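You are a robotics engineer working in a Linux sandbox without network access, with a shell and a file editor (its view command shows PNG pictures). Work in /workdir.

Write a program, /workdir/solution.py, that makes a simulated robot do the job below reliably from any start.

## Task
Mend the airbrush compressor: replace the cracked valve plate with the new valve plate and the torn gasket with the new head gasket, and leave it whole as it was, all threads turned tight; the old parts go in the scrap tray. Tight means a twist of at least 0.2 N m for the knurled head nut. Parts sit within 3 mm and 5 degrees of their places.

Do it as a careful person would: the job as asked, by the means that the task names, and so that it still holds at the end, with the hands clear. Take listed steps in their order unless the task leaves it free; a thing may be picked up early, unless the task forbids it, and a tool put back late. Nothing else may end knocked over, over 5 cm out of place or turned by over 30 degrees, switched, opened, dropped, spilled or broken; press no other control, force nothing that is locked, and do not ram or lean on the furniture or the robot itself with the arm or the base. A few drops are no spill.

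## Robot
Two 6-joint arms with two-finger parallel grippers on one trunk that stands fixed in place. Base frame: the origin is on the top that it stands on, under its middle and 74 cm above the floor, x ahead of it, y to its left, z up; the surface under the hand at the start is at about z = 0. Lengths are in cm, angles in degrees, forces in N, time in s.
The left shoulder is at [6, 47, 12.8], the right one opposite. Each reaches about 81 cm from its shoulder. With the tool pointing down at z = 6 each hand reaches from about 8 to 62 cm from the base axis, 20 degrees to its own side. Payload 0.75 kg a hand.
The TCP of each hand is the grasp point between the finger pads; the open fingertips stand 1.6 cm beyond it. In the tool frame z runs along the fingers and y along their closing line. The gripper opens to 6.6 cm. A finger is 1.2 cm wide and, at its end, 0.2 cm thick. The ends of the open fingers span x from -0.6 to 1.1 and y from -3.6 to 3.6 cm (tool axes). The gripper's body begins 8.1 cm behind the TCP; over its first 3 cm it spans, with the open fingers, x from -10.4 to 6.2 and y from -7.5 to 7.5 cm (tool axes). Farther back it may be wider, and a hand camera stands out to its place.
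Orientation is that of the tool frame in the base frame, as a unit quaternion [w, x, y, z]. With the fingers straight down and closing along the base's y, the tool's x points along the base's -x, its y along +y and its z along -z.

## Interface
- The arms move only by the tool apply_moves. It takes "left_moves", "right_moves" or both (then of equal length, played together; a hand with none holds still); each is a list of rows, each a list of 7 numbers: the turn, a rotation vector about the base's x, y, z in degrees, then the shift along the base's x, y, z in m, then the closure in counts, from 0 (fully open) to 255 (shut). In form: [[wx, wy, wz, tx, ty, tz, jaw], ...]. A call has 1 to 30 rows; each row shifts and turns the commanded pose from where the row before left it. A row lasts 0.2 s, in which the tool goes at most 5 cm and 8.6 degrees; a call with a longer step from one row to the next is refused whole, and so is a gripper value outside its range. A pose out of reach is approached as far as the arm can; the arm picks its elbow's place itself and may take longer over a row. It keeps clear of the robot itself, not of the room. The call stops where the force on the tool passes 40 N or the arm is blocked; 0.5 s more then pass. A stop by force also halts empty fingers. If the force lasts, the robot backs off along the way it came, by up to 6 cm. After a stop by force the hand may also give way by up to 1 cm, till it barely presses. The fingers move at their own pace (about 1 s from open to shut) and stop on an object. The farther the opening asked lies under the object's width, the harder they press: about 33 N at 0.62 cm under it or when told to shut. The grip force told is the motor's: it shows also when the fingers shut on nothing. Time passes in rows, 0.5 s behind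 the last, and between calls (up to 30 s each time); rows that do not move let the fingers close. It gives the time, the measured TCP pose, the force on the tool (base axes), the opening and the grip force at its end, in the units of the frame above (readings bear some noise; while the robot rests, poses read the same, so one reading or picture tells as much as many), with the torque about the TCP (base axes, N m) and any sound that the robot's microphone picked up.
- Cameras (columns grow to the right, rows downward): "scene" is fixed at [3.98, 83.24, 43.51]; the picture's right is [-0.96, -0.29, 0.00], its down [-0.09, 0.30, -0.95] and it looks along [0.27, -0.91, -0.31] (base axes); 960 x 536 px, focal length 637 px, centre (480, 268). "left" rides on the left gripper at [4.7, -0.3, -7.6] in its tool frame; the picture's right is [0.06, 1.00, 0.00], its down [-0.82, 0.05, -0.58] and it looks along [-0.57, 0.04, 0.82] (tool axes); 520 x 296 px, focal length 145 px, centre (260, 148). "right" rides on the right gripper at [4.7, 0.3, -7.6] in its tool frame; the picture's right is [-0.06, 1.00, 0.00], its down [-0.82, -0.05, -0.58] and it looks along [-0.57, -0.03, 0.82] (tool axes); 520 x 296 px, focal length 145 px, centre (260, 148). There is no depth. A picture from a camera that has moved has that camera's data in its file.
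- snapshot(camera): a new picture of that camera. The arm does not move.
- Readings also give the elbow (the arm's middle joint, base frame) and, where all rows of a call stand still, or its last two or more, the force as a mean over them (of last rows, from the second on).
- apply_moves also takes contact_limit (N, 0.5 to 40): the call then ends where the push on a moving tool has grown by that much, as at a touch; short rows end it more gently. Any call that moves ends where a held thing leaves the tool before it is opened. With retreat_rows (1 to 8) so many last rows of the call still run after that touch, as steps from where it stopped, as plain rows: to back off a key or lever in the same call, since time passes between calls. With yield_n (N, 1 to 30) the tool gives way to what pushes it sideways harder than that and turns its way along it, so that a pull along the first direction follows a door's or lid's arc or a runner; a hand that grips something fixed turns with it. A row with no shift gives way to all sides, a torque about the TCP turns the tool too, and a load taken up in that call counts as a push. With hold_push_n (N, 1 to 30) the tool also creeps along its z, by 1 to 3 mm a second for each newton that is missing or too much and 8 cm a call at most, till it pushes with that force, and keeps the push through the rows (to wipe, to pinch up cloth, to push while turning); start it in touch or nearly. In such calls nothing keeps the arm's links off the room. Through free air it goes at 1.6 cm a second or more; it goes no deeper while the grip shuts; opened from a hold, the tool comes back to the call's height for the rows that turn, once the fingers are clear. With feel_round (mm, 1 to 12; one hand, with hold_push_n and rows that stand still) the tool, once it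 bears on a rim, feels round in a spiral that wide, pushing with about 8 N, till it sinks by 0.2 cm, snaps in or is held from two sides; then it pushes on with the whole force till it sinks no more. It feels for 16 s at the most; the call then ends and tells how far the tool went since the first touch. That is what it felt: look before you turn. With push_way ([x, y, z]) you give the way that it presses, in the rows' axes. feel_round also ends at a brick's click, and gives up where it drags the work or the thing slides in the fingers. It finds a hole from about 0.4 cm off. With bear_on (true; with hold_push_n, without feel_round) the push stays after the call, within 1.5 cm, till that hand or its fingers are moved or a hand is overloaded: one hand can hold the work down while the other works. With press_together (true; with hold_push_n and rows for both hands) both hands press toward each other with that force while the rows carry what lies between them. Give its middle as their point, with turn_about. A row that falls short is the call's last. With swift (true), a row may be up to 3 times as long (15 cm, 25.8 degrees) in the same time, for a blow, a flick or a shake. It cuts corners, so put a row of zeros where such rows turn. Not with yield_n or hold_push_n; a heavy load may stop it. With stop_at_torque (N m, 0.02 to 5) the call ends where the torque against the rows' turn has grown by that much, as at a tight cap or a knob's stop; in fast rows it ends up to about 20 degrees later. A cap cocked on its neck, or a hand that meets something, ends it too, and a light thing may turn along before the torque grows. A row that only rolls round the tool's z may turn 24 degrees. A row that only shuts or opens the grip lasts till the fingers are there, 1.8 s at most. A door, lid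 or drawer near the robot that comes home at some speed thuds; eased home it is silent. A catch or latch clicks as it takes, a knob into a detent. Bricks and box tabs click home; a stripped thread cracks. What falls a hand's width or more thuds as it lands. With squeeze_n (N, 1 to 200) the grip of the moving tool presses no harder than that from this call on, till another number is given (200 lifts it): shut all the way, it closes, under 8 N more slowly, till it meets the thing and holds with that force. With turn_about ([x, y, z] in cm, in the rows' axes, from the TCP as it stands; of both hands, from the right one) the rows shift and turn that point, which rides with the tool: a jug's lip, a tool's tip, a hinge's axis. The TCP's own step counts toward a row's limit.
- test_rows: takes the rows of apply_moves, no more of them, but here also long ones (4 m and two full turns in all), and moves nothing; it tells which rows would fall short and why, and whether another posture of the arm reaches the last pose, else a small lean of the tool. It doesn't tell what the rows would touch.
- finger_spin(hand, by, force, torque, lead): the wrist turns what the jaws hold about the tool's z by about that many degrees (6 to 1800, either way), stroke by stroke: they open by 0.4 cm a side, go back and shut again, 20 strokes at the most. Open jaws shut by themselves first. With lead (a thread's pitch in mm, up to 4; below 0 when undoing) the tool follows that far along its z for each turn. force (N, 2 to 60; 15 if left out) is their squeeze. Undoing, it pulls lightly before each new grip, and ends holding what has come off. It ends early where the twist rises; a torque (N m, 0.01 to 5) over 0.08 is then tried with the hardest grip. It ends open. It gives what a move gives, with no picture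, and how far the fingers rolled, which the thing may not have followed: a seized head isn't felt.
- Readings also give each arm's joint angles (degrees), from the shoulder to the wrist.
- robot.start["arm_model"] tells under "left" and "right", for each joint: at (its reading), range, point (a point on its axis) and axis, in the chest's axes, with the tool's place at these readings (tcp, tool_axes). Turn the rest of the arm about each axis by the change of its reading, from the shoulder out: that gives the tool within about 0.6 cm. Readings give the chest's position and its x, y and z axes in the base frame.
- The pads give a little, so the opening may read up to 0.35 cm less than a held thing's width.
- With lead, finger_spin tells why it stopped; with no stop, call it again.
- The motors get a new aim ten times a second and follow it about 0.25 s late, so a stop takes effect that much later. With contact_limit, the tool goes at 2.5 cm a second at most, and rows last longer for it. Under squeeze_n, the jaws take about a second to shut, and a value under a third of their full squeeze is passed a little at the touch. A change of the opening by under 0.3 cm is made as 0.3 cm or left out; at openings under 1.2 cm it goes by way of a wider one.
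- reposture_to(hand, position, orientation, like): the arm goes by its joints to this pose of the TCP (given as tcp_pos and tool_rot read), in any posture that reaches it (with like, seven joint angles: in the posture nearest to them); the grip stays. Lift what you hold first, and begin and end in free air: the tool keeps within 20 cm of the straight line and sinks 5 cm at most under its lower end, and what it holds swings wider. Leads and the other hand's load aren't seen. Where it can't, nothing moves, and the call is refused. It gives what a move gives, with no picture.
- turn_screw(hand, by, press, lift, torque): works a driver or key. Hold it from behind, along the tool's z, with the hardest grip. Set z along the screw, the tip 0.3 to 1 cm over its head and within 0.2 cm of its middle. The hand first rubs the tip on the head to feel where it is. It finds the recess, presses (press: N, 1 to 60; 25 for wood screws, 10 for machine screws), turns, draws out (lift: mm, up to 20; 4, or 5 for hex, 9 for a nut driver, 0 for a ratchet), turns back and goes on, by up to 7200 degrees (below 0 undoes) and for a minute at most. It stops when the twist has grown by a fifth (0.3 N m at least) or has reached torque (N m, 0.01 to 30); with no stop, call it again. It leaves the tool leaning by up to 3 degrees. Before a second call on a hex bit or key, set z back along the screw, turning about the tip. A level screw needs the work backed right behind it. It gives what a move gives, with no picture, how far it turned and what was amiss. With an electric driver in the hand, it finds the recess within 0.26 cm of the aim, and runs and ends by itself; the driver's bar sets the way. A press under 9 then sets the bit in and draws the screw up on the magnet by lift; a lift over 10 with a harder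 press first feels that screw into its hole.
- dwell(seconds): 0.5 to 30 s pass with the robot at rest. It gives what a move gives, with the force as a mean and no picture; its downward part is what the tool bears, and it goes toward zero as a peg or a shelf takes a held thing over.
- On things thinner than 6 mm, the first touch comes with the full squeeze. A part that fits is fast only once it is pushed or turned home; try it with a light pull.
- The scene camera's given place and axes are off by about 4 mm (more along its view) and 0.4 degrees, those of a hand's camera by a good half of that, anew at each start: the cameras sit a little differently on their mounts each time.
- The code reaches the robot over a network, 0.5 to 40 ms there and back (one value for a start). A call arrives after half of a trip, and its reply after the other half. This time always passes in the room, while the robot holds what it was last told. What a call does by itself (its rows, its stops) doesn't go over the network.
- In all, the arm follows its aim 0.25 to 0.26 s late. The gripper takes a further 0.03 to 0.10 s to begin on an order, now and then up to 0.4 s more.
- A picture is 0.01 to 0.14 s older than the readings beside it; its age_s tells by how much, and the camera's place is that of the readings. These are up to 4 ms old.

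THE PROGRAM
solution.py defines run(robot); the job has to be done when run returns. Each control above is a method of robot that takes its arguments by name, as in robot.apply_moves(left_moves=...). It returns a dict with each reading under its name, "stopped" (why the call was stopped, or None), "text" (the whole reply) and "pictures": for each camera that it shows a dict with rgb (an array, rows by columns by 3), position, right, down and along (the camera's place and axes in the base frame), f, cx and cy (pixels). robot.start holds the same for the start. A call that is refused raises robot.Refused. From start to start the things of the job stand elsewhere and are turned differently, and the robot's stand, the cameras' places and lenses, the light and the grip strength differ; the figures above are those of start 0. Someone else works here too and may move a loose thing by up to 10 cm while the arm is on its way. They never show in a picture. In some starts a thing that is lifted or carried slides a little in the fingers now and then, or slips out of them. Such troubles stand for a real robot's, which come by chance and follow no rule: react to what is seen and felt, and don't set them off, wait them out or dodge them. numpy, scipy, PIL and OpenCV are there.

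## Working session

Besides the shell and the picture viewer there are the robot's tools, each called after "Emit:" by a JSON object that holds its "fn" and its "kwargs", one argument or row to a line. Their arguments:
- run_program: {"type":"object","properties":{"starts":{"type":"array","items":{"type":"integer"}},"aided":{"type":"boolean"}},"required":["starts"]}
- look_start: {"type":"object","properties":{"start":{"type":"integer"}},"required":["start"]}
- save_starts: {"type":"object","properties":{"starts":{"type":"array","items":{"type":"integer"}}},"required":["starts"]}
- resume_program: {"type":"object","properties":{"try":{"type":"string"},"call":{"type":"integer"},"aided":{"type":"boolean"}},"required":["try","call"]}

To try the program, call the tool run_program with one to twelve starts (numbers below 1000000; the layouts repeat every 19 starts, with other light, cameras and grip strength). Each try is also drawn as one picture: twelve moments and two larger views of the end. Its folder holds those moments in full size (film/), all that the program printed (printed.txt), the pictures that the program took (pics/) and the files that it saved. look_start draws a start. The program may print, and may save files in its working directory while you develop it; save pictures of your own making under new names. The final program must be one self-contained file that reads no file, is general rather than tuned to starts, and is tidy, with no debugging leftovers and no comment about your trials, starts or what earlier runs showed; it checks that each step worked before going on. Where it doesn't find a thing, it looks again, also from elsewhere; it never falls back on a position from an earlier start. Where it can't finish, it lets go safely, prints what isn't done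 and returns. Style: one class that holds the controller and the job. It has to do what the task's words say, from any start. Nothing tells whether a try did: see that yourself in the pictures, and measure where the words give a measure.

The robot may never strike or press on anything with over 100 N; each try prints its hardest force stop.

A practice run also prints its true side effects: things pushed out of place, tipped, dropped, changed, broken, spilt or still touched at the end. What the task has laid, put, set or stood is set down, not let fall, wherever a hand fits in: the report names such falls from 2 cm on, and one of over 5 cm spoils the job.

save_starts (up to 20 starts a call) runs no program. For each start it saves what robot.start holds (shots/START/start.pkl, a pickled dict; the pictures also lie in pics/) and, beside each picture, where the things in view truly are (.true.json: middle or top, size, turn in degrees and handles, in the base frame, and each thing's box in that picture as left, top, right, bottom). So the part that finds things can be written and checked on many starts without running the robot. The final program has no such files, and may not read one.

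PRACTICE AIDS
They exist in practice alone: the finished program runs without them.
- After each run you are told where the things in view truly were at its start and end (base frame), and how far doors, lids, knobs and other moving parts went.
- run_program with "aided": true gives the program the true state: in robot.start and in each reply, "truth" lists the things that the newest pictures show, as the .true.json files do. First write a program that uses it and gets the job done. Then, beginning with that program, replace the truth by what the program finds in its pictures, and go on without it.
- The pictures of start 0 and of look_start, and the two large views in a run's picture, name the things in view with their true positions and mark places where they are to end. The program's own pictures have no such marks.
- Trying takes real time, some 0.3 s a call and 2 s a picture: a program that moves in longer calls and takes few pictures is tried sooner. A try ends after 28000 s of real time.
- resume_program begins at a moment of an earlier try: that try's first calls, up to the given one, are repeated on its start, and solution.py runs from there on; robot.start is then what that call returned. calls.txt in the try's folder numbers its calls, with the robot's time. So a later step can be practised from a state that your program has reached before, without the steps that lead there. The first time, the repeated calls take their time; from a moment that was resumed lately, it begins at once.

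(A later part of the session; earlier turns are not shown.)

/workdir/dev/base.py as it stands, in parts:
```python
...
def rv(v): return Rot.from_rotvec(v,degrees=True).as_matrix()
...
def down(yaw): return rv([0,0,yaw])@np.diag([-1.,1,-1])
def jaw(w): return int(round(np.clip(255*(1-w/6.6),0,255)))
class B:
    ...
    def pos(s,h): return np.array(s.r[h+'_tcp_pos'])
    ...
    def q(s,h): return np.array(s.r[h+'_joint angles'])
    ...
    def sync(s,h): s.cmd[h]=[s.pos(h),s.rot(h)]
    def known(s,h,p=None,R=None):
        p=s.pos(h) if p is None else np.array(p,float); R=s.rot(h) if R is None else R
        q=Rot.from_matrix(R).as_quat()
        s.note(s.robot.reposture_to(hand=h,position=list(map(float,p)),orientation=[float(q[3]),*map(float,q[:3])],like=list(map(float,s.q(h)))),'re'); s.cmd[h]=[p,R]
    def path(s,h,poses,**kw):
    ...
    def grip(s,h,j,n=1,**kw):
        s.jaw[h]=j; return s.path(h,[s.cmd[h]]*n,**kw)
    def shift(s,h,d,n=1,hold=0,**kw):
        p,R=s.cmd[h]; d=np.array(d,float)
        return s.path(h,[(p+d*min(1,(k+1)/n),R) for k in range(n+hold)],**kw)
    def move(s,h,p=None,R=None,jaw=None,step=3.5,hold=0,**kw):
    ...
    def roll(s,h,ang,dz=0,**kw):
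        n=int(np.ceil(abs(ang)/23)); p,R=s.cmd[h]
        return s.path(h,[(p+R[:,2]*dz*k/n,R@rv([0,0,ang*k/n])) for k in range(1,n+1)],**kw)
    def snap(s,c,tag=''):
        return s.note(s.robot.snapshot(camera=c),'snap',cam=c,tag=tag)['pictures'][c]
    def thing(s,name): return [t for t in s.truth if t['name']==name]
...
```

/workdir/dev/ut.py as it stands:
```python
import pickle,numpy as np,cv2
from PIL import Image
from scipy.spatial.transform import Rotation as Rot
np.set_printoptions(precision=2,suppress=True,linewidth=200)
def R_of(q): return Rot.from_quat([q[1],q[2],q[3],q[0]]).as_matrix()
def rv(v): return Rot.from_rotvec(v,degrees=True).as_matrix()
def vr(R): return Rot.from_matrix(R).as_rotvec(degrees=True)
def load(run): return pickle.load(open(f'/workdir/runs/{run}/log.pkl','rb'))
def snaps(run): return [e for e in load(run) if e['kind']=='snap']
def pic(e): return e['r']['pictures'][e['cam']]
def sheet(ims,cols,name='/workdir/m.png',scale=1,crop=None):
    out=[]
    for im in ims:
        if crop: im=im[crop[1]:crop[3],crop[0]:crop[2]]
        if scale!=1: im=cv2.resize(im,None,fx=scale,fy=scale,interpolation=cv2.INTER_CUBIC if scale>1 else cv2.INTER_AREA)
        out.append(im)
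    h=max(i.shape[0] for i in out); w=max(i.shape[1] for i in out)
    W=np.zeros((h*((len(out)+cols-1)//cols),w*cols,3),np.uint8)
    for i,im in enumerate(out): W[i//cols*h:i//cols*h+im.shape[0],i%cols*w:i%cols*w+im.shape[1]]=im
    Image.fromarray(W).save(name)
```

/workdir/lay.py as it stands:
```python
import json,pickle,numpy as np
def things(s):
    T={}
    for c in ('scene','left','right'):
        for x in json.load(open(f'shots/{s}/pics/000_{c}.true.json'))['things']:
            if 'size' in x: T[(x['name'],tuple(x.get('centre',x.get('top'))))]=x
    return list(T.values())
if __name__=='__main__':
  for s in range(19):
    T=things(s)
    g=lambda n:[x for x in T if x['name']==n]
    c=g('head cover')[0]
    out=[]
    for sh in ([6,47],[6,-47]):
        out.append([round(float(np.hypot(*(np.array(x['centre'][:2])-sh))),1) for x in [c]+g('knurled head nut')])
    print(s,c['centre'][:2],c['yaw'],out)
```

```bash
cd /workdir; cut -c1-230 runs/012_start0/printed.txt | sed 's/array//' | head -90
```

```text
TRY 0.3 86.2 [30.86  5.86 21.03] j7 159.1 [-0.9, 1.7, 0.0] [-0.09, 0.02, 0.07] 2.34 (([30.5,  5.6, 19.9]), -54.0, 2)  []
 87.2 [30.93  5.87 20.71] j7 159.1 [4.2, -7.7, 8.1] [0.1, 0.06, 0.04] 2.34 (([30.6,  5.6, 19.6]), -54.0, 2)  []
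 88.1 [30.93  5.88 20.71] j7 159.1 [3.1, -6.0, 11.5] [0.06, 0.08, 0.08] 2.34 (([30.6,  5.6, 19.6]), -54.0, 2)  []
 89.0 [30.93  5.89 20.7 ] j7 159.1 [2.4, -5.9, 12.5] [0.07, 0.1, 0.06] 2.34 (([30.6,  5.6, 19.6]), -54.0, 1)  []
 90.0 [30.93  5.9  20.7 ] j7 159.1 [2.4, -4.1, 15.0] [0.08, 0.1, 0.02] 2.34 (([30.6,  5.6, 19.6]), -54.0, 1)  []
 90.9 [30.96  5.88 20.68] j7 159.1 [1.4, -4.6, 17.1] [0.12, 0.09, 0.09] 2.34 (([30.6,  5.6, 19.6]), -55.0, 2)  []
TRY 0.2 96.7 [30.8   5.74 20.96] j7 159.3 [3.8, -6.5, 2.3] [0.05, 0.06, -0.09] 2.34 (([30.4,  5.5, 19.9]), -55.0, 5)  []
 97.6 [30.78  5.76 20.67] j7 159.3 [6.0, -8.9, 7.1] [0.06, 0.06, -0.06] 2.34 (([30.4,  5.5, 19.6]), -55.0, 5)  []
 98.6 [30.78  5.76 20.67] j7 159.3 [4.8, -5.8, 9.7] [0.09, 0.09, -0.03] 2.34 (([30.4,  5.5, 19.6]), -55.0, 4)  []
 99.5 [30.78  5.78 20.67] j7 159.3 [4.2, -6.4, 10.8] [0.05, 0.1, -0.06] 2.34 (([30.4,  5.5, 19.6]), -55.0, 4)  []
 100.4 [30.77  5.79 20.67] j7 159.3 [3.6, -6.0, 13.8] [0.02, 0.14, -0.04] 2.34 (([30.4,  5.5, 19.6]), -55.0, 3)  []
 101.4 [30.77  5.78 20.63] j7 159.3 [3.3, -4.8, 15.8] [0.1, 0.08, -0.04] 2.35 (([30.4,  5.5, 19.6]), -54.0, 4)  []
TRY 0.1 107.2 [30.75  5.82 21.39] j7 159.3 [-3.5, 4.7, -2.4] [0.01, 0.05, 0.07] 2.34 (([30.4,  5.6, 20.4]), -54.0, 7)  []
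 108.1 [30.84  5.73 20.9 ] j7 159.3 [2.2, -4.2, 2.4] [0.03, 0.11, 0.09] 2.34 (([30.4,  5.5, 19.9]), -54.0, 7)  []
 109.1 [30.83  5.74 20.62] j7 159.3 [3.9, -7.8, 7.9] [0.1, 0.11, 0.09] 2.34 (([30.4,  5.5, 19.6]), -54.0, 7)  []
 110.0 [30.82  5.74 20.61] j7 159.3 [2.7, -7.2, 10.7] [0.09, 0.04, 0.04] 2.34 (([30.4,  5.5, 19.6]), -54.0, 6)  []
 110.9 [30.81  5.75 20.61] j7 159.3 [2.2, -5.7, 12.8] [0.12, 0.12, 0.09] 2.34 (([30.4,  5.5, 19.6]), -54.0, 6)  []
 111.9 [30.81  5.76 20.6 ] j7 159.3 [2.7, -5.7, 14.7] [0.1, 0.11, 0.08] 2.34 (([30.4,  5.5, 19.6]), -54.0, 6)  []
turn 0 113.2 [30.2   5.52 20.61] j7 79.8 [-3.2, 1.0, 12.2] [-0.08, 0.06, 0.13] 2.34 (([30.1,  5.1, 19.6]), -134.0, 5)  []
turn 0 114.6 [30.03  5.58 20.63] j7 -0.2 [-5.4, 4.1, 11.1] [0.1, 0.02, 0.13] 2.35 (([29.8,  4.9, 19.7]), 145.0, 3)  []
turn 0 115.9 [30.17  5.59 20.56] j7 -80.2 [-2.3, -1.5, 13.9] [0.13, 0.11, 0.09] 2.34 (([29.7,  4.9, 19.6]), 65.0, 1)  []
turn 0 117.2 [30.1   5.57 20.51] j7 -160.2 [-5.2, 3.5, 10.2] [-0.08, 0.0, 0.12] 2.34 (([29.6,  5.2, 19.7]), -14.0, 2)  []
open 118.2 [30.85  5.78 19.52] j7 -160.6 [0.2, -2.3, 3.3] [0.05, 0.09, 0.06] 3.64 (([8.7, 6.6, 2.5]), -149.0, 49)  ['heard: thud']
STOP stopped in row 4 (left hand): the held thing left the tool; the commanded pose is now the measured one []
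turn 1 126.1 [29.88  5.49 19.08] j7 80.1 [-0.5, 1.9, -1.7] [-0.02, 0.02, -0.04] 0.0 (([-189.3,  211.1,  -72.8]), 49.0, 90) stopped in row 4 (left hand): the held thing left the tool; the commanded pose i []
more 127.7 [29.79  5.45 18.88] j7 78.3 [0.0, -2.8, 7.6] [0.06, 0.0, 0.09] 0.0 (([-189.3,  211.1,  -72.8]), 49.0, 90)  []
more 128.4 [29.74  5.44 18.8 ] j7 76.5 [-0.5, -1.5, 4.8] [0.06, 0.02, 0.08] 0.0 (([-189.3,  211.1,  -72.8]), 49.0, 90)  []
more 129.1 [29.72  5.43 18.77] j7 74.4 [-1.8, 1.4, 2.9] [-0.03, -0.12, 0.07] 0.0 (([-189.3,  211.1,  -72.8]), 49.0, 90)  []
more 129.9 [29.67  5.44 18.68] j7 72.5 [-3.2, 3.7, 1.6] [-0.03, -0.09, 0.1] 0.0 (([-189.3,  211.1,  -72.8]), 49.0, 90)  []
more 130.7 [29.65  5.46 18.66] j7 70.7 [0.2, -1.4, 4.9] [0.02, -0.02, 0.07] 0.0 (([-189.3,  211.1,  -72.8]), 49.0, 90)  []
more 131.4 [29.54  5.42 18.49] j7 68.6 [0.6, -3.0, 6.1] [-0.08, -0.01, 0.14] 0.0 (([-189.3,  211.1,  -72.8]), 49.0, 90)  []
more 132.2 [29.52  5.43 18.49] j7 66.4 [-2.3, 1.7, 2.7] [0.02, -0.12, 0.13] 0.0 (([-189.3,  211.1,  -72.8]), 49.0, 90)  []
more 132.9 [29.49  5.45 18.49] j7 64.4 [-0.9, -0.4, 5.5] [-0.13, -0.07, 0.12] 0.0 (([-189.3,  211.1,  -72.8]), 49.0, 90)  []
more 133.7 [29.46  5.47 18.5 ] j7 62.2 [-3.4, 1.4, 3.3] [-0.07, -0.08, 0.11] 0.0 (([-189.3,  211.1,  -72.8]), 49.0, 90)  []
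more 134.5 [29.44  5.49 18.5 ] j7 60.6 [-4.2, 3.8, 1.7] [-0.14, -0.03, 0.12] 0.0 (([-189.3,  211.1,  -72.8]), 49.0, 90)  []
more 135.2 [29.42  5.52 18.5 ] j7 58.6 [-4.1, 3.9, 1.9] [-0.13, -0.02, 0.09] 0.0 (([-189.3,  211.1,  -72.8]), 49.0, 90)  []
more 135.9 [29.4   5.53 18.5 ] j7 56.6 [-1.6, 1.2, 7.0] [-0.15, -0.08, 0.19] 0.0 (([-189.3,  211.1,  -72.8]), 49.0, 90)  []
```

```bash
cd /workdir; cat > dev/e9.py <<'E'
dR=rv([2,1.8,-2]); name='knurled head nut'
def cen(b): 
    t=max(b.thing(name),key=lambda t:t['centre'][1]); return np.array(t['centre']),t['yaw'],t['tilt']
def servo(b,h,goal,n=8):
    for i in range(n):
        c,y,t=cen(b); e=goal-c
        if np.linalg.norm(e[:2])<.08 and abs(e[2])<.3: break
        b.move(h,b.cmd[h][0]+e*[1,1,.7])
def say(b,tag=''):
    r=b.r; h='left'; print(tag,r['time'],b.pos(h),'j7',b.q(h)[6],r[h+'_wrist_force'],r[h+'_ft_torque'],r[h+'_grip_width'],*cen(b),(r['stopped'] or '')[:150],[l for l in r['text'].split('\n') if 'heard' in l])
def go(b):
    h='left'; b.known(h,[30.5,6,23],dR@down(-106)); b.snap(h); b.roll(h,b.q(h)[6]-160); b.grip(h,255,squeeze_n=40)
    C=np.array([30.15,5.68,20.1])
    for d in ([1,0,0],[0,1,0],[-1,0,0]):
        d=np.array(d); servo(b,h,C+.35*d); say(b,'TRY %s'%d)
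        p0=b.cmd[h][0].copy()
        for k in range(5):
            b.shift(h,[0,0,-.3],n=2); say(b)
            if cen(b)[0][2]<19.7: break
        b.shift(h,[0,0,-.3],n=2)
        for k in range(12):
            b.shift(h,-.08*d); say(b,'slide')
            if cen(b)[0][2]<19.5: break
        b.move(h,p0+[0,0,.5],step=.7)
    for d in ([.3,0,0],[0,-.3,0]):
        servo(b,h,C+d); say(b,'FEEL %s'%d); p0=b.cmd[h][0].copy()
        r=b.grip(h,255,n=2,hold_push_n=3,feel_round=4); say(b); print(r['text'][-400:]); 
        b.known(h,p0+[0,0,1.5],b.cmd[h][1]) if cen(b)[0][2]>19.5 else (b.sync(h),b.shift(h,[0,0,2.5],n=4))
    servo(b,h,C); say(b,'ON')
    for k in range(5):
        b.shift(h,[0,0,-.4],n=2); say(b)
    if cen(b)[0][2]>19: return
    for i in range(8):
        for k in range(2):
            r=b.roll(h,160,dz=160/3600,stop_at_torque=.2); say(b,'turn %d'%i)
            if r['stopped']: break
        if r['stopped']: break
        b.grip(h,jaw(3.6)); say(b,'open'); b.roll(h,b.q(h)[6]-160); b.grip(h,255)
    b.snap(h,'tight')
    for k in range(12):
        b.roll(h,2); say(b,'more')
    b.grip(h,jaw(3.6)); b.shift(h,[0,0,4]); b.snap(h)
E
cat dev/base.py dev/e9.py > solution.py
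```

```text
(no output)
```

Emit:
{"fn": "resume_program", "kwargs": {
  "try": "010_start0",
  "call": 38,
  "aided": true
}}

```text
start 0: the program ran to its end; ended at 198 s after 104 calls; force stops 0; side effects: cp nut0 is still touched; picture: runs/013_start0/film.png
truly, at the start (base frame, cm): airbrush compressor middle [27.9, 3.1, 9.5], turned -106.0 degrees; valve plate middle [28.7, 27.9, 2.0], turned -94.0 degrees; head gasket middle [38.3, 27.3, 1.9], turned -94.0 degrees; cylinder head middle [29.3, 2.7, 14.2], turned -106.0 degrees; head cover middle [29.3, 2.7, 15.9], turned -106.0 degrees; spacer sleeve middle [30.2, 5.6, 16.9], turned -106.0 degrees; spacer sleeve middle [28.5, -0.3, 16.9], turned -106.0 degrees; knurled head nut middle [30.2, 5.6, 18.1], turned -106.0 degrees; knurled head nut middle [28.5, -0.3, 18.1], turned -106.0 degrees; cracked valve plate middle [29.3, 2.7, 12.2], turned -106.0 degrees; torn gasket middle [29.3, 2.7, 12.8], turned -106.0 degrees; scrap tray inside top [35.2, -29.5, 0.4], turned -111.0 degrees; spares board middle [33.5, 27.6, 0.8], turned -94.0 degrees; scrap tray middle [35.2, -29.5, 1.3], turned -111.0 degrees; compressor leaflet middle [62.6, 0.0, 13.3], turned -90.0 degrees
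truly, at the end (base frame, cm): airbrush compressor middle [27.9, 3.1, 9.5], turned -106.0 degrees; valve plate middle [28.7, 27.9, 2.0], turned -94.0 degrees; head gasket middle [38.3, 27.3, 1.9], turned -94.0 degrees; cylinder head middle [29.3, 2.7, 14.2], turned -106.0 degrees; head cover middle [29.3, 2.7, 15.9], turned -106.0 degrees; spacer sleeve middle [30.2, 5.6, 16.9], turned -106.0 degrees; spacer sleeve middle [28.5, -0.3, 16.9], turned -106.0 degrees; knurled head nut middle [30.2, 5.7, 19.8], turned -53.0 degrees; knurled head nut middle [28.5, -0.3, 18.1], turned -106.0 degrees; cracked valve plate middle [29.3, 2.7, 12.2], turned -106.0 degrees; torn gasket middle [29.3, 2.7, 12.8], turned -106.0 degrees; scrap tray inside top [35.2, -29.5, 0.4], turned -111.0 degrees; spares board middle [33.5, 27.6, 0.8], turned -94.0 degrees; polishing cloth middle [33.8, -52.4, 1.7], its own corners [[34.6, -53.3, 0.1], [39.1, -43.9, 0.1], [36.4, -45.2, 3.4], [26.4, -65.6, 0.1]], 26% lying open; compressor leaflet middle [62.6, 0.0, 13.3], turned -90.0 degrees; scrap tray middle [35.2, -29.5, 1.3], turned -111.0 degrees
.5 19.7] -55.0 2  []
slide 139.6 [30.31  5.73 20.74] j7 159.2 [-6.4, 8.1, 1.7] [-0.07, -0.09, 0.11] 2.31 [29.9  5.5 19.7] -55.0 2  []
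slide 140.3 [30.32  5.73 20.74] j7 159.2 [-6.5, 7.5, 1.5] [-0.01, -0.1, 0.14] 2.31 [29.9  5.5 19.7] -55.0 2  []
slide 141.1 [30.42  5.7  20.73] j7 159.1 [-7.0, 8.5, 2.4] [-0.01, -0.05, 0.07] 2.31 [30.   5.4 19.7] -55.0 2  []
slide 141.8 [30.48  5.68 20.74] j7 159.0 [-6.6, 7.5, 2.1] [-0.04, -0.06, 0.11] 2.31 [30.1  5.4 19.7] -55.0 2  []
slide 142.5 [30.49  5.67 20.74] j7 159.0 [-5.7, 4.0, 2.0] [0.09, -0.01, 0.11] 2.31 [30.1  5.4 19.7] -55.0 2  []
FEEL [0.3, 0, 0] 149.9 [30.98  5.9  21.05] j7 159.1 [2.9, -5.6, 1.7] [0.08, 0.09, -0.03] 2.31 [30.6  5.7 20. ] -55.0 3  []
 166.5 [30.03  5.87 20.73] j7 159.5 [3.6, -9.6, 6.5] [-0.12, -0.15, 0.08] 2.31 [29.6  5.6 19.7] -55.0 4  []
t_torque: [0.02, 0.01, -0.01]
right_grip_width: 6.6
right_finger_force: 0.0
right_joint angles: [15.4, -17.1, 0.0, 87.2, 0.3, 110.6, 15.2]
right_elbow: [3.01, -47.81, 43.21]
left joints allow a turn about the tool's z of: [330.0, -10.0]
the left tool went since the first touch: [-0.94, -0.05, 0.01]
chest position: [0.01, -0.01, 12.82]
chest axes: [[1.0, 0.0, 0.0], [0.0, 1.0, 0.0], [0.0, 0.0, 1.0]]
FEEL [0, -0.3, 0] 173.4 [30.44  5.59 20.71] j7 159.7 [1.2, -4.1, -0.9] [-0.08, -0.02, 0.02] 2.31 [30.   5.4 19.7] -55.0 6  []
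 190.7 [30.78  4.86 20.11] j7 159.7 [0.1, -2.2, 3.9] [-0.19, -0.1, 0.03] 2.31 [30.4  4.6 19.3] -53.0 25  []
: [-0.01, 0.01, -0.01]
right_grip_width: 6.6
right_finger_force: 0.0
right_joint angles: [15.4, -17.1, 0.0, 87.2, 0.3, 110.6, 15.2]
right_elbow: [3.01, -47.81, 43.21]
left joints allow a turn about the tool's z of: [330.0, -10.0]
the left tool went since the first touch: [0.34, -0.76, -0.57]
chest position: [0.01, -0.01, 12.82]
chest axes: [[1.0, 0.0, 0.0001], [0.0, 1.0, 0.0], [-0.0001, 0.0, 1.0]]
ON 193.5 [30.63  5.85 20.76] j7 159.5 [6.6, -11.8, 2.5] [0.04, 0.06, 0.07] 2.31 [30.2  5.7 20. ] -53.0 27  []
 194.4 [30.61  5.86 20.66] j7 159.5 [6.8, -12.5, 5.0] [0.04, 0.06, 0.06] 2.31 [30.2  5.7 19.9] -53.0 27  []
 195.4 [30.6   5.88 20.65] j7 159.5 [5.8, -11.8, 7.2] [0.05, 0.04, 0.06] 2.31 [30.2  5.7 19.9] -53.0 26  []
 196.3 [30.59  5.9  20.64] j7 159.5 [5.6, -9.7, 8.5] [0.0, 0.03, 0.02] 2.31 [30.2  5.7 19.9] -53.0 26  []
 197.2 [30.59  5.91 20.64] j7 159.5 [5.0, -9.4, 10.8] [-0.02, -0.01, 0.03] 2.31 [30.2  5.7 19.9] -53.0 25  []
 198.2 [30.59  5.91 20.63] j7 159.5 [4.5, -6.9, 13.7] [0.02, 0.0, 0.03] 2.31 [30.2  5.7 19.8] -53.0 25  []
```

```bash
cd /workdir; cut -c1-260 runs/013_start0/printed.txt | head -90
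```

```text
TRY [1 0 0] 86.9 [30.89  5.94 21.07] j7 159.2 [2.0, -5.7, 0.8] [-0.06, 0.03, 0.09] 2.31 [30.5  5.7 20. ] -54.0 2  []
 87.8 [30.97  6.03 20.75] j7 159.1 [3.7, -6.1, 3.7] [0.07, 0.07, 0.1] 2.31 [30.6  5.8 19.7] -54.0 2  []
 88.8 [30.97  6.03 20.74] j7 159.1 [4.7, -7.5, 8.9] [0.09, 0.09, 0.04] 2.31 [30.6  5.7 19.7] -54.0 2  []
 89.7 [30.97  6.04 20.74] j7 159.1 [3.5, -7.2, 10.6] [0.07, 0.07, 0.1] 2.31 [30.6  5.7 19.7] -54.0 2  []
 90.7 [30.97  6.05 20.74] j7 159.1 [3.0, -6.0, 11.9] [0.07, 0.07, 0.07] 2.31 [30.6  5.8 19.7] -54.0 1  []
 91.6 [30.97  6.06 20.73] j7 159.1 [3.1, -6.6, 13.9] [0.03, 0.04, 0.07] 2.31 [30.6  5.8 19.7] -54.0 1  []
slide 93.3 [30.97  6.07 20.73] j7 159.1 [1.7, -4.0, 15.0] [0.04, 0.11, 0.05] 2.31 [30.6  5.8 19.7] -54.0 1  []
slide 94.0 [30.96  6.08 20.73] j7 159.1 [3.3, -5.9, 14.2] [0.02, 0.05, 0.04] 2.31 [30.6  5.8 19.7] -54.0 1  []
slide 94.7 [30.96  6.08 20.73] j7 159.1 [1.7, -4.0, 13.1] [0.01, 0.02, 0.07] 2.31 [30.6  5.8 19.7] -54.0 1  []
slide 95.5 [30.96  6.09 20.72] j7 159.1 [5.2, -7.8, 13.9] [0.01, 0.05, -0.01] 2.31 [30.6  5.8 19.7] -54.0 1  []
slide 96.2 [30.96  6.09 20.72] j7 159.1 [5.5, -7.8, 14.6] [-0.01, 0.09, -0.06] 2.31 [30.6  5.8 19.7] -54.0 1  []
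slide 96.9 [30.95  6.1  20.72] j7 159.1 [5.3, -8.6, 15.0] [-0.03, 0.09, -0.06] 2.31 [30.6  5.8 19.7] -54.0 1  []
slide 97.7 [30.95  6.11 20.72] j7 159.1 [5.2, -6.4, 13.9] [-0.1, 0.02, -0.11] 2.31 [30.6  5.8 19.7] -54.0 1  []
slide 98.4 [30.94  6.12 20.72] j7 159.1 [6.5, -8.6, 14.6] [0.02, 0.11, -0.08] 2.31 [30.6  5.8 19.7] -54.0 1  []
slide 99.1 [30.94  6.13 20.72] j7 159.2 [5.6, -8.1, 15.6] [-0.04, 0.11, -0.1] 2.31 [30.6  5.8 19.7] -54.0 1  []
slide 99.9 [30.93  6.13 20.72] j7 159.3 [7.5, -9.4, 14.7] [-0.01, 0.05, -0.05] 2.31 [30.6  5.8 19.7] -54.0 1  []
slide 100.7 [30.93  6.14 20.72] j7 159.4 [5.8, -6.2, 11.7] [-0.18, -0.04, -0.09] 2.31 [30.6  5.8 19.7] -54.0 1  []
slide 101.4 [30.9   6.17 20.74] j7 159.4 [6.2, -5.1, 12.9] [-0.21, -0.06, -0.08] 2.31 [30.5  5.8 19.7] -54.0 0  []
TRY [0 1 0] 108.7 [30.53  6.14 21.11] j7 159.3 [4.0, -7.0, 2.8] [0.07, -0.02, -0.06] 2.31 [30.1  5.9 20. ] -54.0 3  []
 109.6 [30.5   6.16 20.77] j7 159.3 [7.3, -9.2, 4.9] [0.02, 0.0, -0.09] 2.31 [30.1  5.9 19.7] -54.0 3  []
 110.5 [30.5   6.17 20.77] j7 159.3 [5.9, -8.4, 7.5] [0.06, 0.03, -0.02] 2.31 [30.1  5.9 19.7] -54.0 2  []
 111.5 [30.49  6.18 20.76] j7 159.3 [5.5, -8.7, 9.1] [0.06, 0.0, -0.06] 2.31 [30.1  5.9 19.7] -54.0 2  []
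 112.4 [30.49  6.2  20.76] j7 159.4 [4.4, -7.1, 10.7] [0.06, 0.01, -0.04] 2.31 [30.1  5.9 19.7] -54.0 2  []
 113.3 [30.48  6.2  20.75] j7 159.4 [4.9, -6.5, 11.8] [0.04, 0.03, 0.01] 2.31 [30.1  5.9 19.7] -54.0 1  []
slide 115.0 [30.48  6.21 20.75] j7 159.4 [2.4, -2.6, 13.5] [0.1, 0.0, -0.03] 2.31 [30.1  5.9 19.7] -54.0 1  []
slide 115.7 [30.48  6.21 20.75] j7 159.4 [0.1, 1.6, 8.1] [-0.02, 0.0, -0.03] 2.31 [30.1  5.9 19.7] -54.0 1  []
slide 116.5 [30.48  6.21 20.75] j7 159.4 [-2.9, 7.5, 6.7] [-0.11, -0.06, -0.13] 2.31 [30.1  5.9 19.7] -54.0 1  []
slide 117.2 [30.48  6.21 20.75] j7 159.4 [-3.2, 7.6, 6.1] [-0.13, -0.05, -0.1] 2.31 [30.1  5.9 19.7] -54.0 1  []
slide 117.9 [30.49  6.2  20.75] j7 159.4 [-4.7, 9.0, 5.9] [-0.12, -0.06, -0.08] 2.31 [30.1  5.9 19.7] -54.0 1  []
slide 118.7 [30.49  6.18 20.76] j7 159.4 [-5.2, 11.0, 6.6] [-0.09, -0.02, -0.11] 2.31 [30.1  5.9 19.7] -54.0 1  []
slide 119.4 [30.49  6.18 20.76] j7 159.5 [-4.3, 9.1, 6.9] [-0.03, 0.0, -0.08] 2.31 [30.1  5.9 19.7] -54.0 1  []
slide 120.2 [30.52  6.11 20.76] j7 159.6 [-4.5, 11.5, 7.4] [-0.1, -0.02, -0.12] 2.31 [30.1  5.8 19.7] -54.0 2  []
slide 120.9 [30.62  5.87 19.92] j7 159.6 [-1.0, 4.7, -0.1] [-0.01, -0.05, -0.08] 2.33 [30.2  5.6 18.9] -54.0 2  []
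TRY [-1  0  0] 128.1 [30.09  5.95 21.7 ] j7 159.8 [-6.1, 9.1, -5.7] [-0.03, -0.06, 0.07] 2.31 [29.7  5.7 20.6] -55.0 3  []
 129.0 [30.22  5.79 21.71] j7 159.8 [-0.3, -0.8, 2.1] [0.06, 0.0, 0.08] 2.31 [29.8  5.5 20.6] -55.0 2  []
 130.0 [30.27  5.75 21.4 ] j7 159.8 [-1.4, -0.1, 0.9] [0.05, 0.02, 0.06] 2.31 [29.9  5.5 20.3] -55.0 2  []
 130.9 [30.29  5.72 21.06] j7 159.8 [1.9, -4.8, 3.4] [0.09, 0.03, 0.05] 2.31 [29.9  5.5 20. ] -55.0 2  []
 131.8 [30.28  5.72 20.74] j7 159.8 [2.6, -6.2, 7.3] [0.09, 0.01, 0.09] 2.31 [29.9  5.5 19.7] -55.0 2  []
 132.8 [30.28  5.73 20.73] j7 159.8 [3.5, -6.0, 9.4] [0.14, 0.0, 0.11] 2.31 [29.9  5.5 19.7] -55.0 2  []
slide 134.4 [30.29  5.73 20.73] j7 159.7 [2.6, -5.6, 9.6] [0.13, 0.0, 0.1] 2.31 [29.9  5.5 19.7] -55.0 2  []
slide 135.2 [30.29  5.73 20.73] j7 159.6 [-2.4, 3.8, 4.0] [-0.02, -0.08, 0.09] 2.31 [29.9  5.5 19.7] -55.0 2  []
slide 135.9 [30.29  5.73 20.73] j7 159.6 [-4.3, 5.8, 1.1] [-0.07, -0.14, 0.1] 2.31 [29.9  5.5 19.7] -55.0 2  []
slide 136.7 [30.3   5.73 20.74] j7 159.5 [-5.9, 6.9, 1.0] [-0.09, -0.12, 0.13] 2.31 [29.9  5.5 19.7] -55.0 2  []
slide 137.4 [30.3   5.73 20.74] j7 159.5 [-6.8, 6.2, 1.1] [-0.07, -0.12, 0.09] 2.31 [29.9  5.5 19.7] -55.0 2  []
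slide 138.1 [30.3   5.73 20.74] j7 159.4 [-5.8, 6.8, 2.0] [-0.06, -0.12, 0.05] 2.31 [29.9  5.5 19.7] -55.0 2  []
slide 138.8 [30.31  5.73 20.74] j7 159.3 [-6.4, 7.5, 1.1] [-0.07, -0.1, 0.08] 2.31 [29.9  5.5 19.7] -55.0 2  []
slide 139.6 [30.31  5.73 20.74] j7 159.2 [-6.4, 8.1, 1.7] [-0.07, -0.09, 0.11] 2.31 [29.9  5.5 19.7] -55.0 2  []
slide 140.3 [30.32  5.73 20.74] j7 159.2 [-6.5, 7.5, 1.5] [-0.01, -0.1, 0.14] 2.31 [29.9  5.5 19.7] -55.0 2  []
slide 141.1 [30.42  5.7  20.73] j7 159.1 [-7.0, 8.5, 2.4] [-0.01, -0.05, 0.07] 2.31 [30.   5.4 19.7] -55.0 2  []
slide 141.8 [30.48  5.68 20.74] j7 159.0 [-6.6, 7.5, 2.1] [-0.04, -0.06, 0.11] 2.31 [30.1  5.4 19.7] -55.0 2  []
slide 142.5 [30.49  5.67 20.74] j7 159.0 [-5.7, 4.0, 2.0] [0.09, -0.01, 0.11] 2.31 [30.1  5.4 19.7] -55.0 2  []
FEEL [0.3, 0, 0] 149.9 [30.98  5.9  21.05] j7 159.1 [2.9, -5.6, 1.7] [0.08, 0.09, -0.03] 2.31 [30.6  5.7 20. ] -55.0 3  []
 166.5 [30.03  5.87 20.73] j7 159.5 [3.6, -9.6, 6.5] [-0.12, -0.15, 0.08] 2.31 [29.6  5.6 19.7] -55.0 4  []
t_torque: [0.02, 0.01, -0.01]
right_grip_width: 6.6
right_finger_force: 0.0
right_joint angles: [15.4, -17.1, 0.0, 87.2, 0.3, 110.6, 15.2]
right_elbow: [3.01, -47.81, 43.21]
left joints allow a turn about the tool's z of: [330.0, -10.0]
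the left tool went since the first touch: [-0.94, -0.05, 0.01]
chest position: [0.01, -0.01, 12.82]
chest axes: [[1.0, 0.0, 0.0], [0.0, 1.0, 0.0], [0.0, 0.0, 1.0]]
FEEL [0, -0.3, 0] 173.4 [30.44  5.59 20.71] j7 159.7 [1.2, -4.1, -0.9] [-0.08, -0.02, 0.02] 2.31 [30.   5.4 19.7] -55.0 6  []
 190.7 [30.78  4.86 20.11] j7 159.7 [0.1, -2.2, 3.9] [-0.19, -0.1, 0.03] 2.31 [30.4  4.6 19.3] -53.0 25  []
: [-0.01, 0.01, -0.01]
right_grip_width: 6.6
right_finger_force: 0.0
right_joint angles: [15.4, -17.1, 0.0, 87.2, 0.3, 110.6, 15.2]
right_elbow: [3.01, -47.81, 43.21]
left joints allow a turn about the tool's z of: [330.0, -10.0]
the left tool went since the first touch: [0.34, -0.76, -0.57]
chest position: [0.01, -0.01, 12.82]
chest axes: [[1.0, 0.0, 0.0001], [0.0, 1.0, 0.0], [-0.0001, 0.0, 1.0]]
ON 193.5 [30.63  5.85 20.76] j7 159.5 [6.6, -11.8, 2.5] [0.04, 0.06, 0.07] 2.31 [30.2  5.7 20. ] -53.0 27  []
 194.4 [30.61  5.86 20.66] j7 159.5 [6.8, -12.5, 5.0] [0.04, 0.06, 0.06] 2.31 [30.2  5.7 19.9] -53.0 27  []
 195.4 [30.6   5.88 20.65] j7 159.5 [5.8, -11.8, 7.2] [0.05, 0.04, 0.06] 2.31 [30.2  5.7 19.9] -53.0 26  []
 196.3 [30.59  5.9  20.64] j7 159.5 [5.6, -9.7, 8.5] [0.0, 0.03, 0.02] 2.31 [30.2  5.7 19.9] -53.0 26  []
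 197.2 [30.59  5.91 20.64] j7 159.5 [5.0, -9.4, 10.8] [-0.02, -0.01, 0.03] 2.31 [30.2  5.7 19.9] -53.0 25  []
 198.2 [30.59  5.91 20.63] j7 159.5 [4.5, -6.9, 13.7] [0.02, 0.0, 0.03] 2.31 [30.2  5.7 19.8] -53.0 25  []
```

```bash
cd /workdir; for r in 007 008; do head -c 300 runs/${r}_start0/printed.txt; echo; done; grep -l "^off" runs/*/printed.txt | tail -1 | xargs cut -c1-130
```

```text
 12.6 None [30.58  5.78 19.04] err [-0.29  0.11 -0.3 ] [ 0.97  2.13 -0.39] F [3.4, -5.2, 3.3] [0.07, 0.01, -0.1] 4.2 0.1
330 19.9 None [30.58  5.91 19.26] err [-0.29  0.24 -0.17] [ 1.81 -0.3  -0.95] F [-4.0, 5.6, -5.5] [-0.2, -0.1, -0.09] 2.35 19.0
[[30.2, 5.6, 18.2], [28.5, -0.3, 18.1]] [27.9, 3.1,
6  8.7  [30.54  5.88 18.7 ] z [-1.82  1.93] j7 -49.2 F [-0.2, 0.1, -3.4] [-0.03, 0.08, -0.1] 4.2 0.1
10 0 15.2  [30.7   5.84 18.63] z [-6.21  2.99] j7 163.6 F [5.3, -7.3, 5.9] [0.03, 0.05, -0.15] 2.35 19.0
[[30.2, 5.6, 18.2], [28.5, -0.3, 18.1]] [27.9, 3.1, 9.5]
14 1 25.2  [30.69  5.33 18.04] z [-7.
reposture_to {'hand': 'left', 'position': [29.0, 5.0, 24.0], 'orientation': [0.0, 0.766044443118978, 0.6427876096865394, 0.0]} {'s
 7.7 None [29.2   4.96 23.17] err [ 0.2  -0.04 -0.83] [0.72 0.75 0.59] F [3.3, -4.9, 3.1] [0.04, 0.09, -0.01] 6.6 0.0
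off [ 0.32 -0.83 -0.27 -0.32  0.11 -0.35]
0.15 [-0.16  0.84 -0.28  0.09 -0.09  0.37] [1.3, -1.6, 2.6] [-0.04, 0.06, 0.01]
0.30 [-0.06  0.8  -0.41  0.21 -0.2   0.33] [0.6, -0.3, 1.2] [-0.04, -0.07, 0.04]
0.45 [ 0.23  0.95 -0.24  0.24  0.52  0.31] [-3.3, 7.2, -2.8] [-0.06, -0.11, -0.01]
0.60 [ 0.42  0.96 -0.33  0.24  0.41  0.25] [-3.2, 6.1, -1.9] [-0.01, -0.03, -0.04]
0.75 [ 0.53  1.25 -0.33  0.74  0.73  0.47] [-4.7, 10.0, -4.7] [-0.04, -0.06, -0.07]
0.90 [ 0.6   1.43 -0.03  0.74  0.85  0.54] [-2.9, 7.5, -2.0] [0.08, -0.04, -0.09]
1.05 [ 0.77  1.44 -0.03  0.84  0.7   0.73] [-2.3, 3.3, -0.9] [0.07, -0.02, -0.05]
1.20 [0.91 1.68 0.15 0.94 1.08 0.9 ] [-3.6, 8.4, -4.0] [-0.04, -0.1, -0.09]
1.35 [1.22 1.71 0.19 0.96 1.09 1.21] [-1.5, 3.9, -0.4] [0.06, -0.02, -0.1]
1.50 [1.28 2.07 0.73 1.44 1.75 1.39] [-4.1, 10.7, -5.0] [-0.05, -0.1, -0.1]
1.35 [1.26 2.11 0.8  1.32 1.81 1.34] [-3.7, 7.2, -3.2] [0.02, 0.07, -0.03]
1.20 [1.26 2.26 1.22 1.3  1.96 1.34] [-5.1, 9.9, -5.2] [-0.09, 0.02, 0.03]
1.05 [1.26 2.19 1.12 1.13 1.74 1.3 ] [-3.0, 5.7, -2.3] [0.06, 0.05, 0.08]
0.90 [1.13 2.14 0.41 1.02 0.63 1.3 ] [3.4, -8.9, 4.1] [0.06, 0.07, 0.08]
0.75 [1.   2.15 0.45 1.02 0.66 1.16] [2.2, -5.0, 1.0] [-0.09, 0.01, 0.06]
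0.60 [0.75 2.15 0.17 0.54 0.49 0.89] [5.3, -9.0, 3.6] [0.04, 0.05, 0.06]
0.45 [0.79 2.12 0.15 0.4  0.4  0.81] [5.1, -9.3, 3.2] [0.04, 0.11, 0.08]
0.30 [0.53 2.09 0.08 0.39 0.37 0.55] [4.5, -8.4, 1.8] [-0.07, 0.0, 0.1]
0.15 [0.25 2.13 0.15 0.52 0.5  0.3 ] [2.9, -7.3, 1.5] [-0.06, 0.01, 0.08]
0.00 [ 0.27  2.09  0.12 -0.11  0.39  0.18] [3.1, -8.5, 2.6] [-0.08, 0.03, 0.08]
-0.15 [ 0.12  1.62 -0.45 -0.09 -0.17  0.12] [6.0, -12.1, 4.3] [0.05, 0.06, 0.08]
-0.30 [-0.06  1.53 -0.59 -0.09 -0.23 -0.06] [3.5, -6.7, 0.9] [-0.09, -0.02, 0.07]
-0.45 [-0.1   1.46 -0.67 -0.58 -0.26 -0.2 ] [4.3, -9.3, 2.7] [0.0, 0.07, 0.06]
-0.60 [-0.26  1.01 -1.01 -0.58 -0.74 -0.28] [6.1, -11.9, 4.5] [0.1, 0.03, 0.1]
-0.75 [-0.47  0.94 -1.12 -0.59 -0.79 -0.5 ] [3.2, -8.6, 1.8] [-0.01, 0.01, 0.09]
-0.90 [-0.74  0.98 -1.   -0.94 -0.65 -0.75] [4.1, -8.1, 2.4] [-0.09, 0.03, 0.07]
-1.05 [-0.85  0.99 -0.95 -1.06 -0.58 -0.97] [5.3, -9.8, 3.5] [-0.01, 0.08, 0.07]
-1.20 [-1.16  0.66 -1.33 -1.03 -1.11 -1.19] [5.8, -10.2, 4.3] [0.05, 0.0, 0.11]
-1.35 [-1.23  0.43 -1.56 -1.42 -1.28 -1.17] [5.8, -11.1, 3.8] [0.02, 0.07, 0.08]
-1.50 [-1.43  0.33 -1.76 -1.42 -1.38 -1.37] [5.3, -10.3, 4.1] [0.06, 0.02, 0.09]
-1.35 [-1.43  0.26 -1.89 -1.42 -1.45 -1.37] [5.6, -8.5, 2.7] [0.07, -0.01, 0.02]
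-1.20 [-1.43  0.24 -1.91 -1.42 -1.44 -1.37] [3.5, -4.9, -0.2] [-0.02, -0.05, -0.05]
-1.05 [-1.44  0.35 -1.76 -1.05 -1.35 -1.31] [6.1, -7.4, 3.2] [0.04, -0.06, -0.07]
-0.90 [-1.3   0.39 -1.68 -1.05 -1.31 -1.17] [4.7, -7.4, 1.5] [0.02, -0.02, -0.09]
-0.75 [-1.13  0.28 -1.84 -0.83 -0.81 -0.96] [-2.5, 5.8, -3.7] [-0.03, -0.07, -0.08]
-0.60 [-0.81  0.28 -1.78 -0.82 -0.75 -0.63] [-2.4, 5.3, -3.4] [-0.02, -0.03, -0.1]
-0.45 [-0.63  0.27 -1.75 -0.7  -0.72 -0.43] [-2.7, 4.5, -2.4] [0.02, -0.07, -0.04]
-0.30 [-0.5   0.22 -1.31 -0.36 -0.3  -0.39] [-5.0, 9.1, -4.9] [-0.06, -0.1, -0.06]
-0.15 [-0.41  0.37 -0.85 -0.35  0.01 -0.3 ] [-3.2, 7.4, -3.5] [0.0, -0.03, -0.07]
0.00 [-0.21  0.33 -0.92 -0.37 -0.13 -0.11] [-1.6, 4.3, -1.7] [0.1, -0.02, -0.09]
0.15 [-0.01  0.57 -0.77 -0.3   0.11  0.02] [-2.2, 4.5, -1.6] [0.06, -0.04, -0.09]
0.30 [ 0.13  1.07 -0.14  0.4   0.7   0.24] [-3.6, 6.4, -3.3] [0.08, -0.06, 0.01]
0.45 [ 0.15  1.07 -0.13  0.38  0.59  0.26] [-2.6, 6.9, -2.5] [0.08, -0.05, -0.06]
0.60 [0.34 1.19 0.01 0.33 0.39 0.44] [0.7, 0.3, 0.6] [0.03, -0.1, -0.08]
0.60 [0.37 1.27 0.13 0.41 0.77 0.48] [-2.7, 6.8, -2.9] [-0.04, -0.09, -0.09]
0.60 [0.38 1.25 0.11 0.41 0.76 0.49] [-2.3, 3.1, -1.2] [-0.03, -0.09, -0.09]
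0.60 [0.38 1.28 0.15 0.41 0.77 0.5 ] [-1.8, 4.0, -1.6] [0.01, -0.06, -0.05]
-1.40 [-1.52  0.59 -1.21 -1.17 -1.02 -1.17] [6.2, -11.6, 4.3] [0.06, 0.08, 0.05]
-1.40 [-1.56  0.58 -1.22 -1.17 -1.03 -1.21] [5.9, -10.9, 4.4] [0.06, 0.06, 0.07]
-1.40 [-1.57  0.56 -1.26 -1.17 -1.04 -1.22] [5.5, -10.2, 4.7] [0.05, 0.08, 0.09]
0.60 [ 0.59  0.97 -0.56  0.29  0.4  -0.06] [-4.6, 8.9, -4.4] [-0.02, -0.1, -0.05]
0.60 [ 0.59  1.   -0.48  0.29  0.44  0.11] [-4.3, 10.4, -5.0] [-0.05, -0.08, -0.09]
0.60 [ 0.6   1.03 -0.44  0.29  0.46  0.11] [-5.4, 9.2, -5.1] [-0.03, -0.08, -0.07]
1.10 [ 0.85  1.35 -0.21  0.98  0.71  0.84] [-3.1, 7.4, -3.4] [0.01, -0.08, -0.07]
0.60 [ 0.88  1.41 -0.1   0.75  0.8   0.98] [-4.2, 7.4, -3.7] [-0.05, 0.05, 0.07]
1.10 [ 0.86  1.42 -0.08  0.98  0.75  1.02] [-1.7, 5.0, -1.6] [0.05, -0.02, -0.08]
0.60 [0.87 1.5  0.05 0.87 0.83 1.  ] [-0.5, 0.3, 0.6] [0.02, 0.08, 0.08]
1.60 [1.42 1.85 0.04 1.41 1.17 1.35] [-5.5, 9.9, -4.5] [-0.02, -0.07, -0.1]
0.60 [0.86 2.15 0.39 0.68 0.79 0.78] [4.6, -9.5, 5.4] [0.05, 0.08, 0.02]
1.60 [1.29 2.05 0.52 1.53 1.43 1.41] [-4.3, 10.1, -4.4] [-0.06, -0.09, -0.08]
0.60 [0.84 2.36 0.97 0.8  1.14 0.96] [3.6, -7.2, 3.9] [0.05, 0.08, 0.05]
```

```bash
cd /workdir/dev; cat > mdl.py <<'E'
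from ut import *
def T_of(R=np.eye(3),p=(0,0,0)):
    T=np.eye(4); T[:3,:3]=R; T[:3,3]=p; return T
def camT(p): 
    R=np.stack([p['right'],p['down'],p['along']],1); U,_,V=np.linalg.svd(R); return T_of(U@V,p['position'])
def toolT(r,h): return T_of(R_of(r[h+'_tool_rot']),r[h+'_tcp_pos'])
def ap(T,X): return np.asarray(X)@T[:3,:3].T+T[:3,3]
inv=np.linalg.inv
def proj(p,Xc): return Xc[...,:2]/np.maximum(Xc[...,2:],.3)*p['f']+[p['cx']-.5,p['cy']-.5]
def flat(x,y,yaw,z=0): return T_of(rv([0,0,yaw]),[x,y,z])
def box(x0,x1,y0,y1,z0,z1,r=0):
    V=np.array([[x,y,z] for x in(x0+r,x1-r) for y in(y0+r,y1-r) for z in(z0+r,z1-r)])
    if r:
        S=np.array([[x,y,z] for x in(-1,1) for y in(-1,1) for z in(-1,1)])
        D=np.array([[i,j,3-i-j] for i in range(4) for j in range(4-i)],float); D/=np.linalg.norm(D,axis=1)[:,None]
        V=(V[:,None]+r*S[:,None]*D).reshape(-1,3)
    return V
def rod(axis,a,b,r,lo,hi,rl=0,rh=0,n=32):
    t=np.arange(n)*2*np.pi/n
    k=np.radians([0,30,60,90])
    prof=[(r-rl+rl*np.sin(x),lo+rl-rl*np.cos(x)) for x in (k if rl else k[:1])]+[(r-rh+rh*np.sin(x),hi-rh+rh*np.cos(x)) for x in (k if rh else k[:1])]
    V=np.vstack([np.stack([a+q*np.cos(t),b+q*np.sin(t),0*t+z],1) for q,z in prof])
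    return V[:,{2:[0,1,2],0:[2,0,1],1:[0,2,1]}[axis]]
P0=dict(zc=5.6,rb=3.9,b0=-11,b1=-4,bq=.8,rs=2,s0=-14.2,s1=-11.8,sq=.3,k0=-4,k1=4,kw=3.7,kz0=2,kz1=9.6,kq=.7,rf=4.1,f0=4.2,f1=11.4,re=4.3,e1=14.2,eq=1,
 fa=-7.5,fb=10.5,fw=1.3,fl=6.05,fz0=1.4,fz1=2,rx=8.5,ry=-6.3,rw=1.2,rz0=5,rz1=7.5,nr=1.1,nz=9.3,gr=1.8,gz=6.2,g0=-8.95,g1=-7.7,
 ll=4,lw=2.1,lz=11.2,bore=1.6,sx=3.1,sr=.25,tr=.3,tz=17.2,tq=.1,
 nutr=1.3,slr=.8,cl=4.6,cw=2.8,hl=4.4,hw=2.6,gl=4.7,gw=2.9,pl=4.4,pw=2.5,gb=1.6,hole=.4)
def body(P):
    p=type('P',(),P)
    S=[(box(x-p.fw,x+p.fw,-p.fl,p.fl,p.fz0,p.fz1),'dark',0) for x in(p.fa,p.fb)]
    S+=[(rod(0,0,p.zc,p.rs,p.s0,p.s1,p.sq,p.sq),'metal',1),(rod(0,0,p.zc,p.rb,p.b0,p.b1,p.bq),'dark',1),(box(p.k0,p.k1,-p.kw,p.kw,p.kz0,p.kz1,p.kq),'blue',1),
        (rod(0,0,p.zc,p.rf,p.f0,p.f1),'blue',1),(rod(0,0,p.zc,p.re,p.f1,p.e1,0,p.eq),'dark',1),
        (box(p.rx-p.rw,p.rx+p.rw,p.ry-p.rw,p.ry+p.rw,p.rz0,p.rz1),'metal',1),(rod(2,p.rx,p.ry,p.nr,p.rz1,p.nz),'dark',1),(rod(1,p.rx,p.gz,p.gr,p.g0,p.g1),'dark',1),
        (rod(2,0,0,2.6,9.6,p.lz),'any',2),(box(-p.ll,p.ll,-p.lw,p.lw,p.lz,11.8),'metal',3)]
    return S
def stack(P,n):
    p=type('P',(),P); S=[]; top=11.8
    if n==0: S.append((rod(2,0,0,p.bore,11.8,11.8),'soot',4))
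    for k,(l,w,t,c) in enumerate(((p.pl,p.pw,.8,'soot'),(p.gl,p.gw,.5,'rust'),(p.hl,p.hw,2.2,'metal'),(p.cl,p.cw,1,'dark'))[:n]):
        S.append((box(-l,l,-w,w,top,top+t),c,4+k)); top+=t
        if k==1 and n==2: S.append((rod(2,0,0,p.gb,top,top),'soot',5.5))
    for s in(-p.sx,p.sx):
        t=top
        if n>4: S.append((rod(2,s,0,p.slr,16.3,17.5),'metal',8)); t=17.5
        if n>5: S.append((rod(2,s,0,p.nutr,17.5,18.8,.1,.1),'brass',9)); t=18.8
        if t<p.tz: S.append((rod(2,s,0,p.sr,t,p.tz),'any',10))
        S.append((rod(2,s,0,p.tr,max(t,p.tz),19,0,p.tq),'metal',11))
    return S
def fingers(w):
    S=[]
    for s in(-1,1):
        V=np.array([[-.7,0,1.7],[1.2,0,1.7],[-.7,.4,1.7],[1.2,.4,1.7],[-1.3,-.1,-5],[2,-.1,-5],[-1.3,4,-4],[2.2,4,-3.2],[2.2,9,-4.6]],float)
        V[:,1]=s*(V[:,1]+w/2); S.append((V,'hand',99))
    S.append((box(-6,2,-9,9,-7,-5.5),'hand',99))
    return S
def outline(p,shapes,step=3):
    """shapes: (camera-frame vertices, colour, layer); returns samples (shape, i, j, t), uv, normal, inner id, outer id"""
    H,W=p['rgb'].shape[:2]; ids=np.full((2*H,2*W),-1,np.int32)
    order=sorted(range(len(shapes)),key=lambda k:(shapes[k][2],-np.linalg.norm(shapes[k][0].mean(0))))
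    rank=np.zeros(len(shapes)+1,int); rank[order]=np.arange(len(shapes)); rank[-1]=-1
    out=[]
    for k in order:
        V=shapes[k][0]
        if V[:,2].max()<.5: continue
        u=proj(p,V); h=cv2.convexHull(u.astype('f4'),returnPoints=False)[:,0]
        cv2.fillConvexPoly(ids,np.round((u[h]*2+.5)*16).astype('i4'),k,shift=4)
        if shapes[k][1] in('hand','any') or V[:,2].min()<.5: continue
        h2=np.roll(h,-1); d=u[h2]-u[h]; L=np.linalg.norm(d,axis=1); c=np.r_[0,np.cumsum(L)]
        n=max(8,int(c[-1]/step)); s=(np.arange(n)+.5)*c[-1]/n; e=np.searchsorted(c,s)-1; t=(s-c[e])/L[e]
        z0,z1=V[h[e],2],V[h2[e],2]
        out.append(np.c_[np.full(n,k),h[e],h2[e],t*z0/(t*z0+(1-t)*z1),u[h[e]]+t[:,None]*d[e],d[e,1]/L[e],-d[e,0]/L[e]])
    o=np.vstack(out); o=o[(o[:,4]>3)&(o[:,4]<W-4)&(o[:,5]>3)&(o[:,5]<H-4)]
    at=lambda s:ids[tuple(np.round((o[:,4:6]+s*o[:,6:8])*2+.5).astype(int).T[::-1])]
    a,b=at(-1),at(1.5); k=o[:,0].astype(int)
    ok=(a==k)&(rank[b]<rank[k])
    return o[ok],b[ok]
def points(shapes,o):
    off=np.r_[0,np.cumsum([len(s[0]) for s in shapes])]; V=np.vstack([s[0] for s in shapes]); k=off[o[:,0].astype(int)]
    return V[k+o[:,1].astype(int)]*(1-o[:,3:4])+V[k+o[:,2].astype(int)]*o[:,3:4]
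def search(img,u,n,rng):
    s=np.arange(-rng-1,rng+1.01,.25); t=n[:,::-1]*[1,-1]
    P=u[:,None,None]+s[None,:,None,None]*n[:,None,None]+np.array([-.8,0,.8])[None,None,:,None]*t[:,None,None]
    V=cv2.remap(img,P[...,0].reshape(len(u),-1).astype('f4'),P[...,1].reshape(len(u),-1).astype('f4'),cv2.INTER_CUBIC,borderMode=cv2.BORDER_REPLICATE).reshape(len(u),len(s),3,3).mean(2)
    G=np.linalg.norm(V[:,8:]-V[:,:-8],axis=2); s=s[4:-4]
    peak=np.zeros_like(G); peak[:,1:-1]=(G[:,1:-1]>=G[:,2:])&(G[:,1:-1]>G[:,:-2])
    k=np.clip((peak*np.minimum(G,60)*np.exp(-.5*(s/rng/.8)**2)).argmax(1),1,len(s)-2); i=np.arange(len(u))
    a,b,c=G[i,k-1],G[i,k],G[i,k+1]
    d=s[k]+.25*np.clip(.5*(a-c)/np.minimum(a-2*b+c,-1e-6),-1,1)
    return u+d[:,None]*n,(b>20)&(peak[i,k]>0)
def xs(T,S): return [(ap(T,V),c,l) for V,c,l in S]
def show(p,S,scale=3,crop=None):
    im=cv2.resize(p['rgb'],None,fx=scale,fy=scale,interpolation=cv2.INTER_CUBIC)
    o,b=outline(p,S,2)
    for u in o[:,4:6]: cv2.circle(im,tuple(((u+.5)*scale-.5).round().astype(int).tolist()),1,(255,0,255),-1)
    if crop:
        c=o[:,4:6].mean(0)*scale; x=int(np.clip(c[0]-crop[0]/2,0,im.shape[1]-crop[0])); y=int(np.clip(c[1]-crop[1]/2,0,im.shape[0]-crop[1])); im=im[y:y+crop[1],x:x+crop[0]]
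    return im
E
cat > a6.py <<'E'
from mdl import *
import json,sys
sys.path.insert(0,'/workdir')
import os; os.chdir('/workdir')
from lay import things
ims=[]
for s in (15,16,3,17,5,11):
    st=pickle.load(open(f'/workdir/shots/{s}/start.pkl','rb')); p=st['pictures']['scene']
    c=[t for t in things(s) if t['name']=='head cover'][0]
    T=inv(camT(p))@flat(*c['centre'][:2],c['yaw'])
    sc=4*T[2,3]/p['f']*6
    ims.append(show(p,xs(T,body(P0)+stack(P0,6)),sc,(780,560)))
sheet(ims,2)
E
python a6.py
```

```text
(no output)
```

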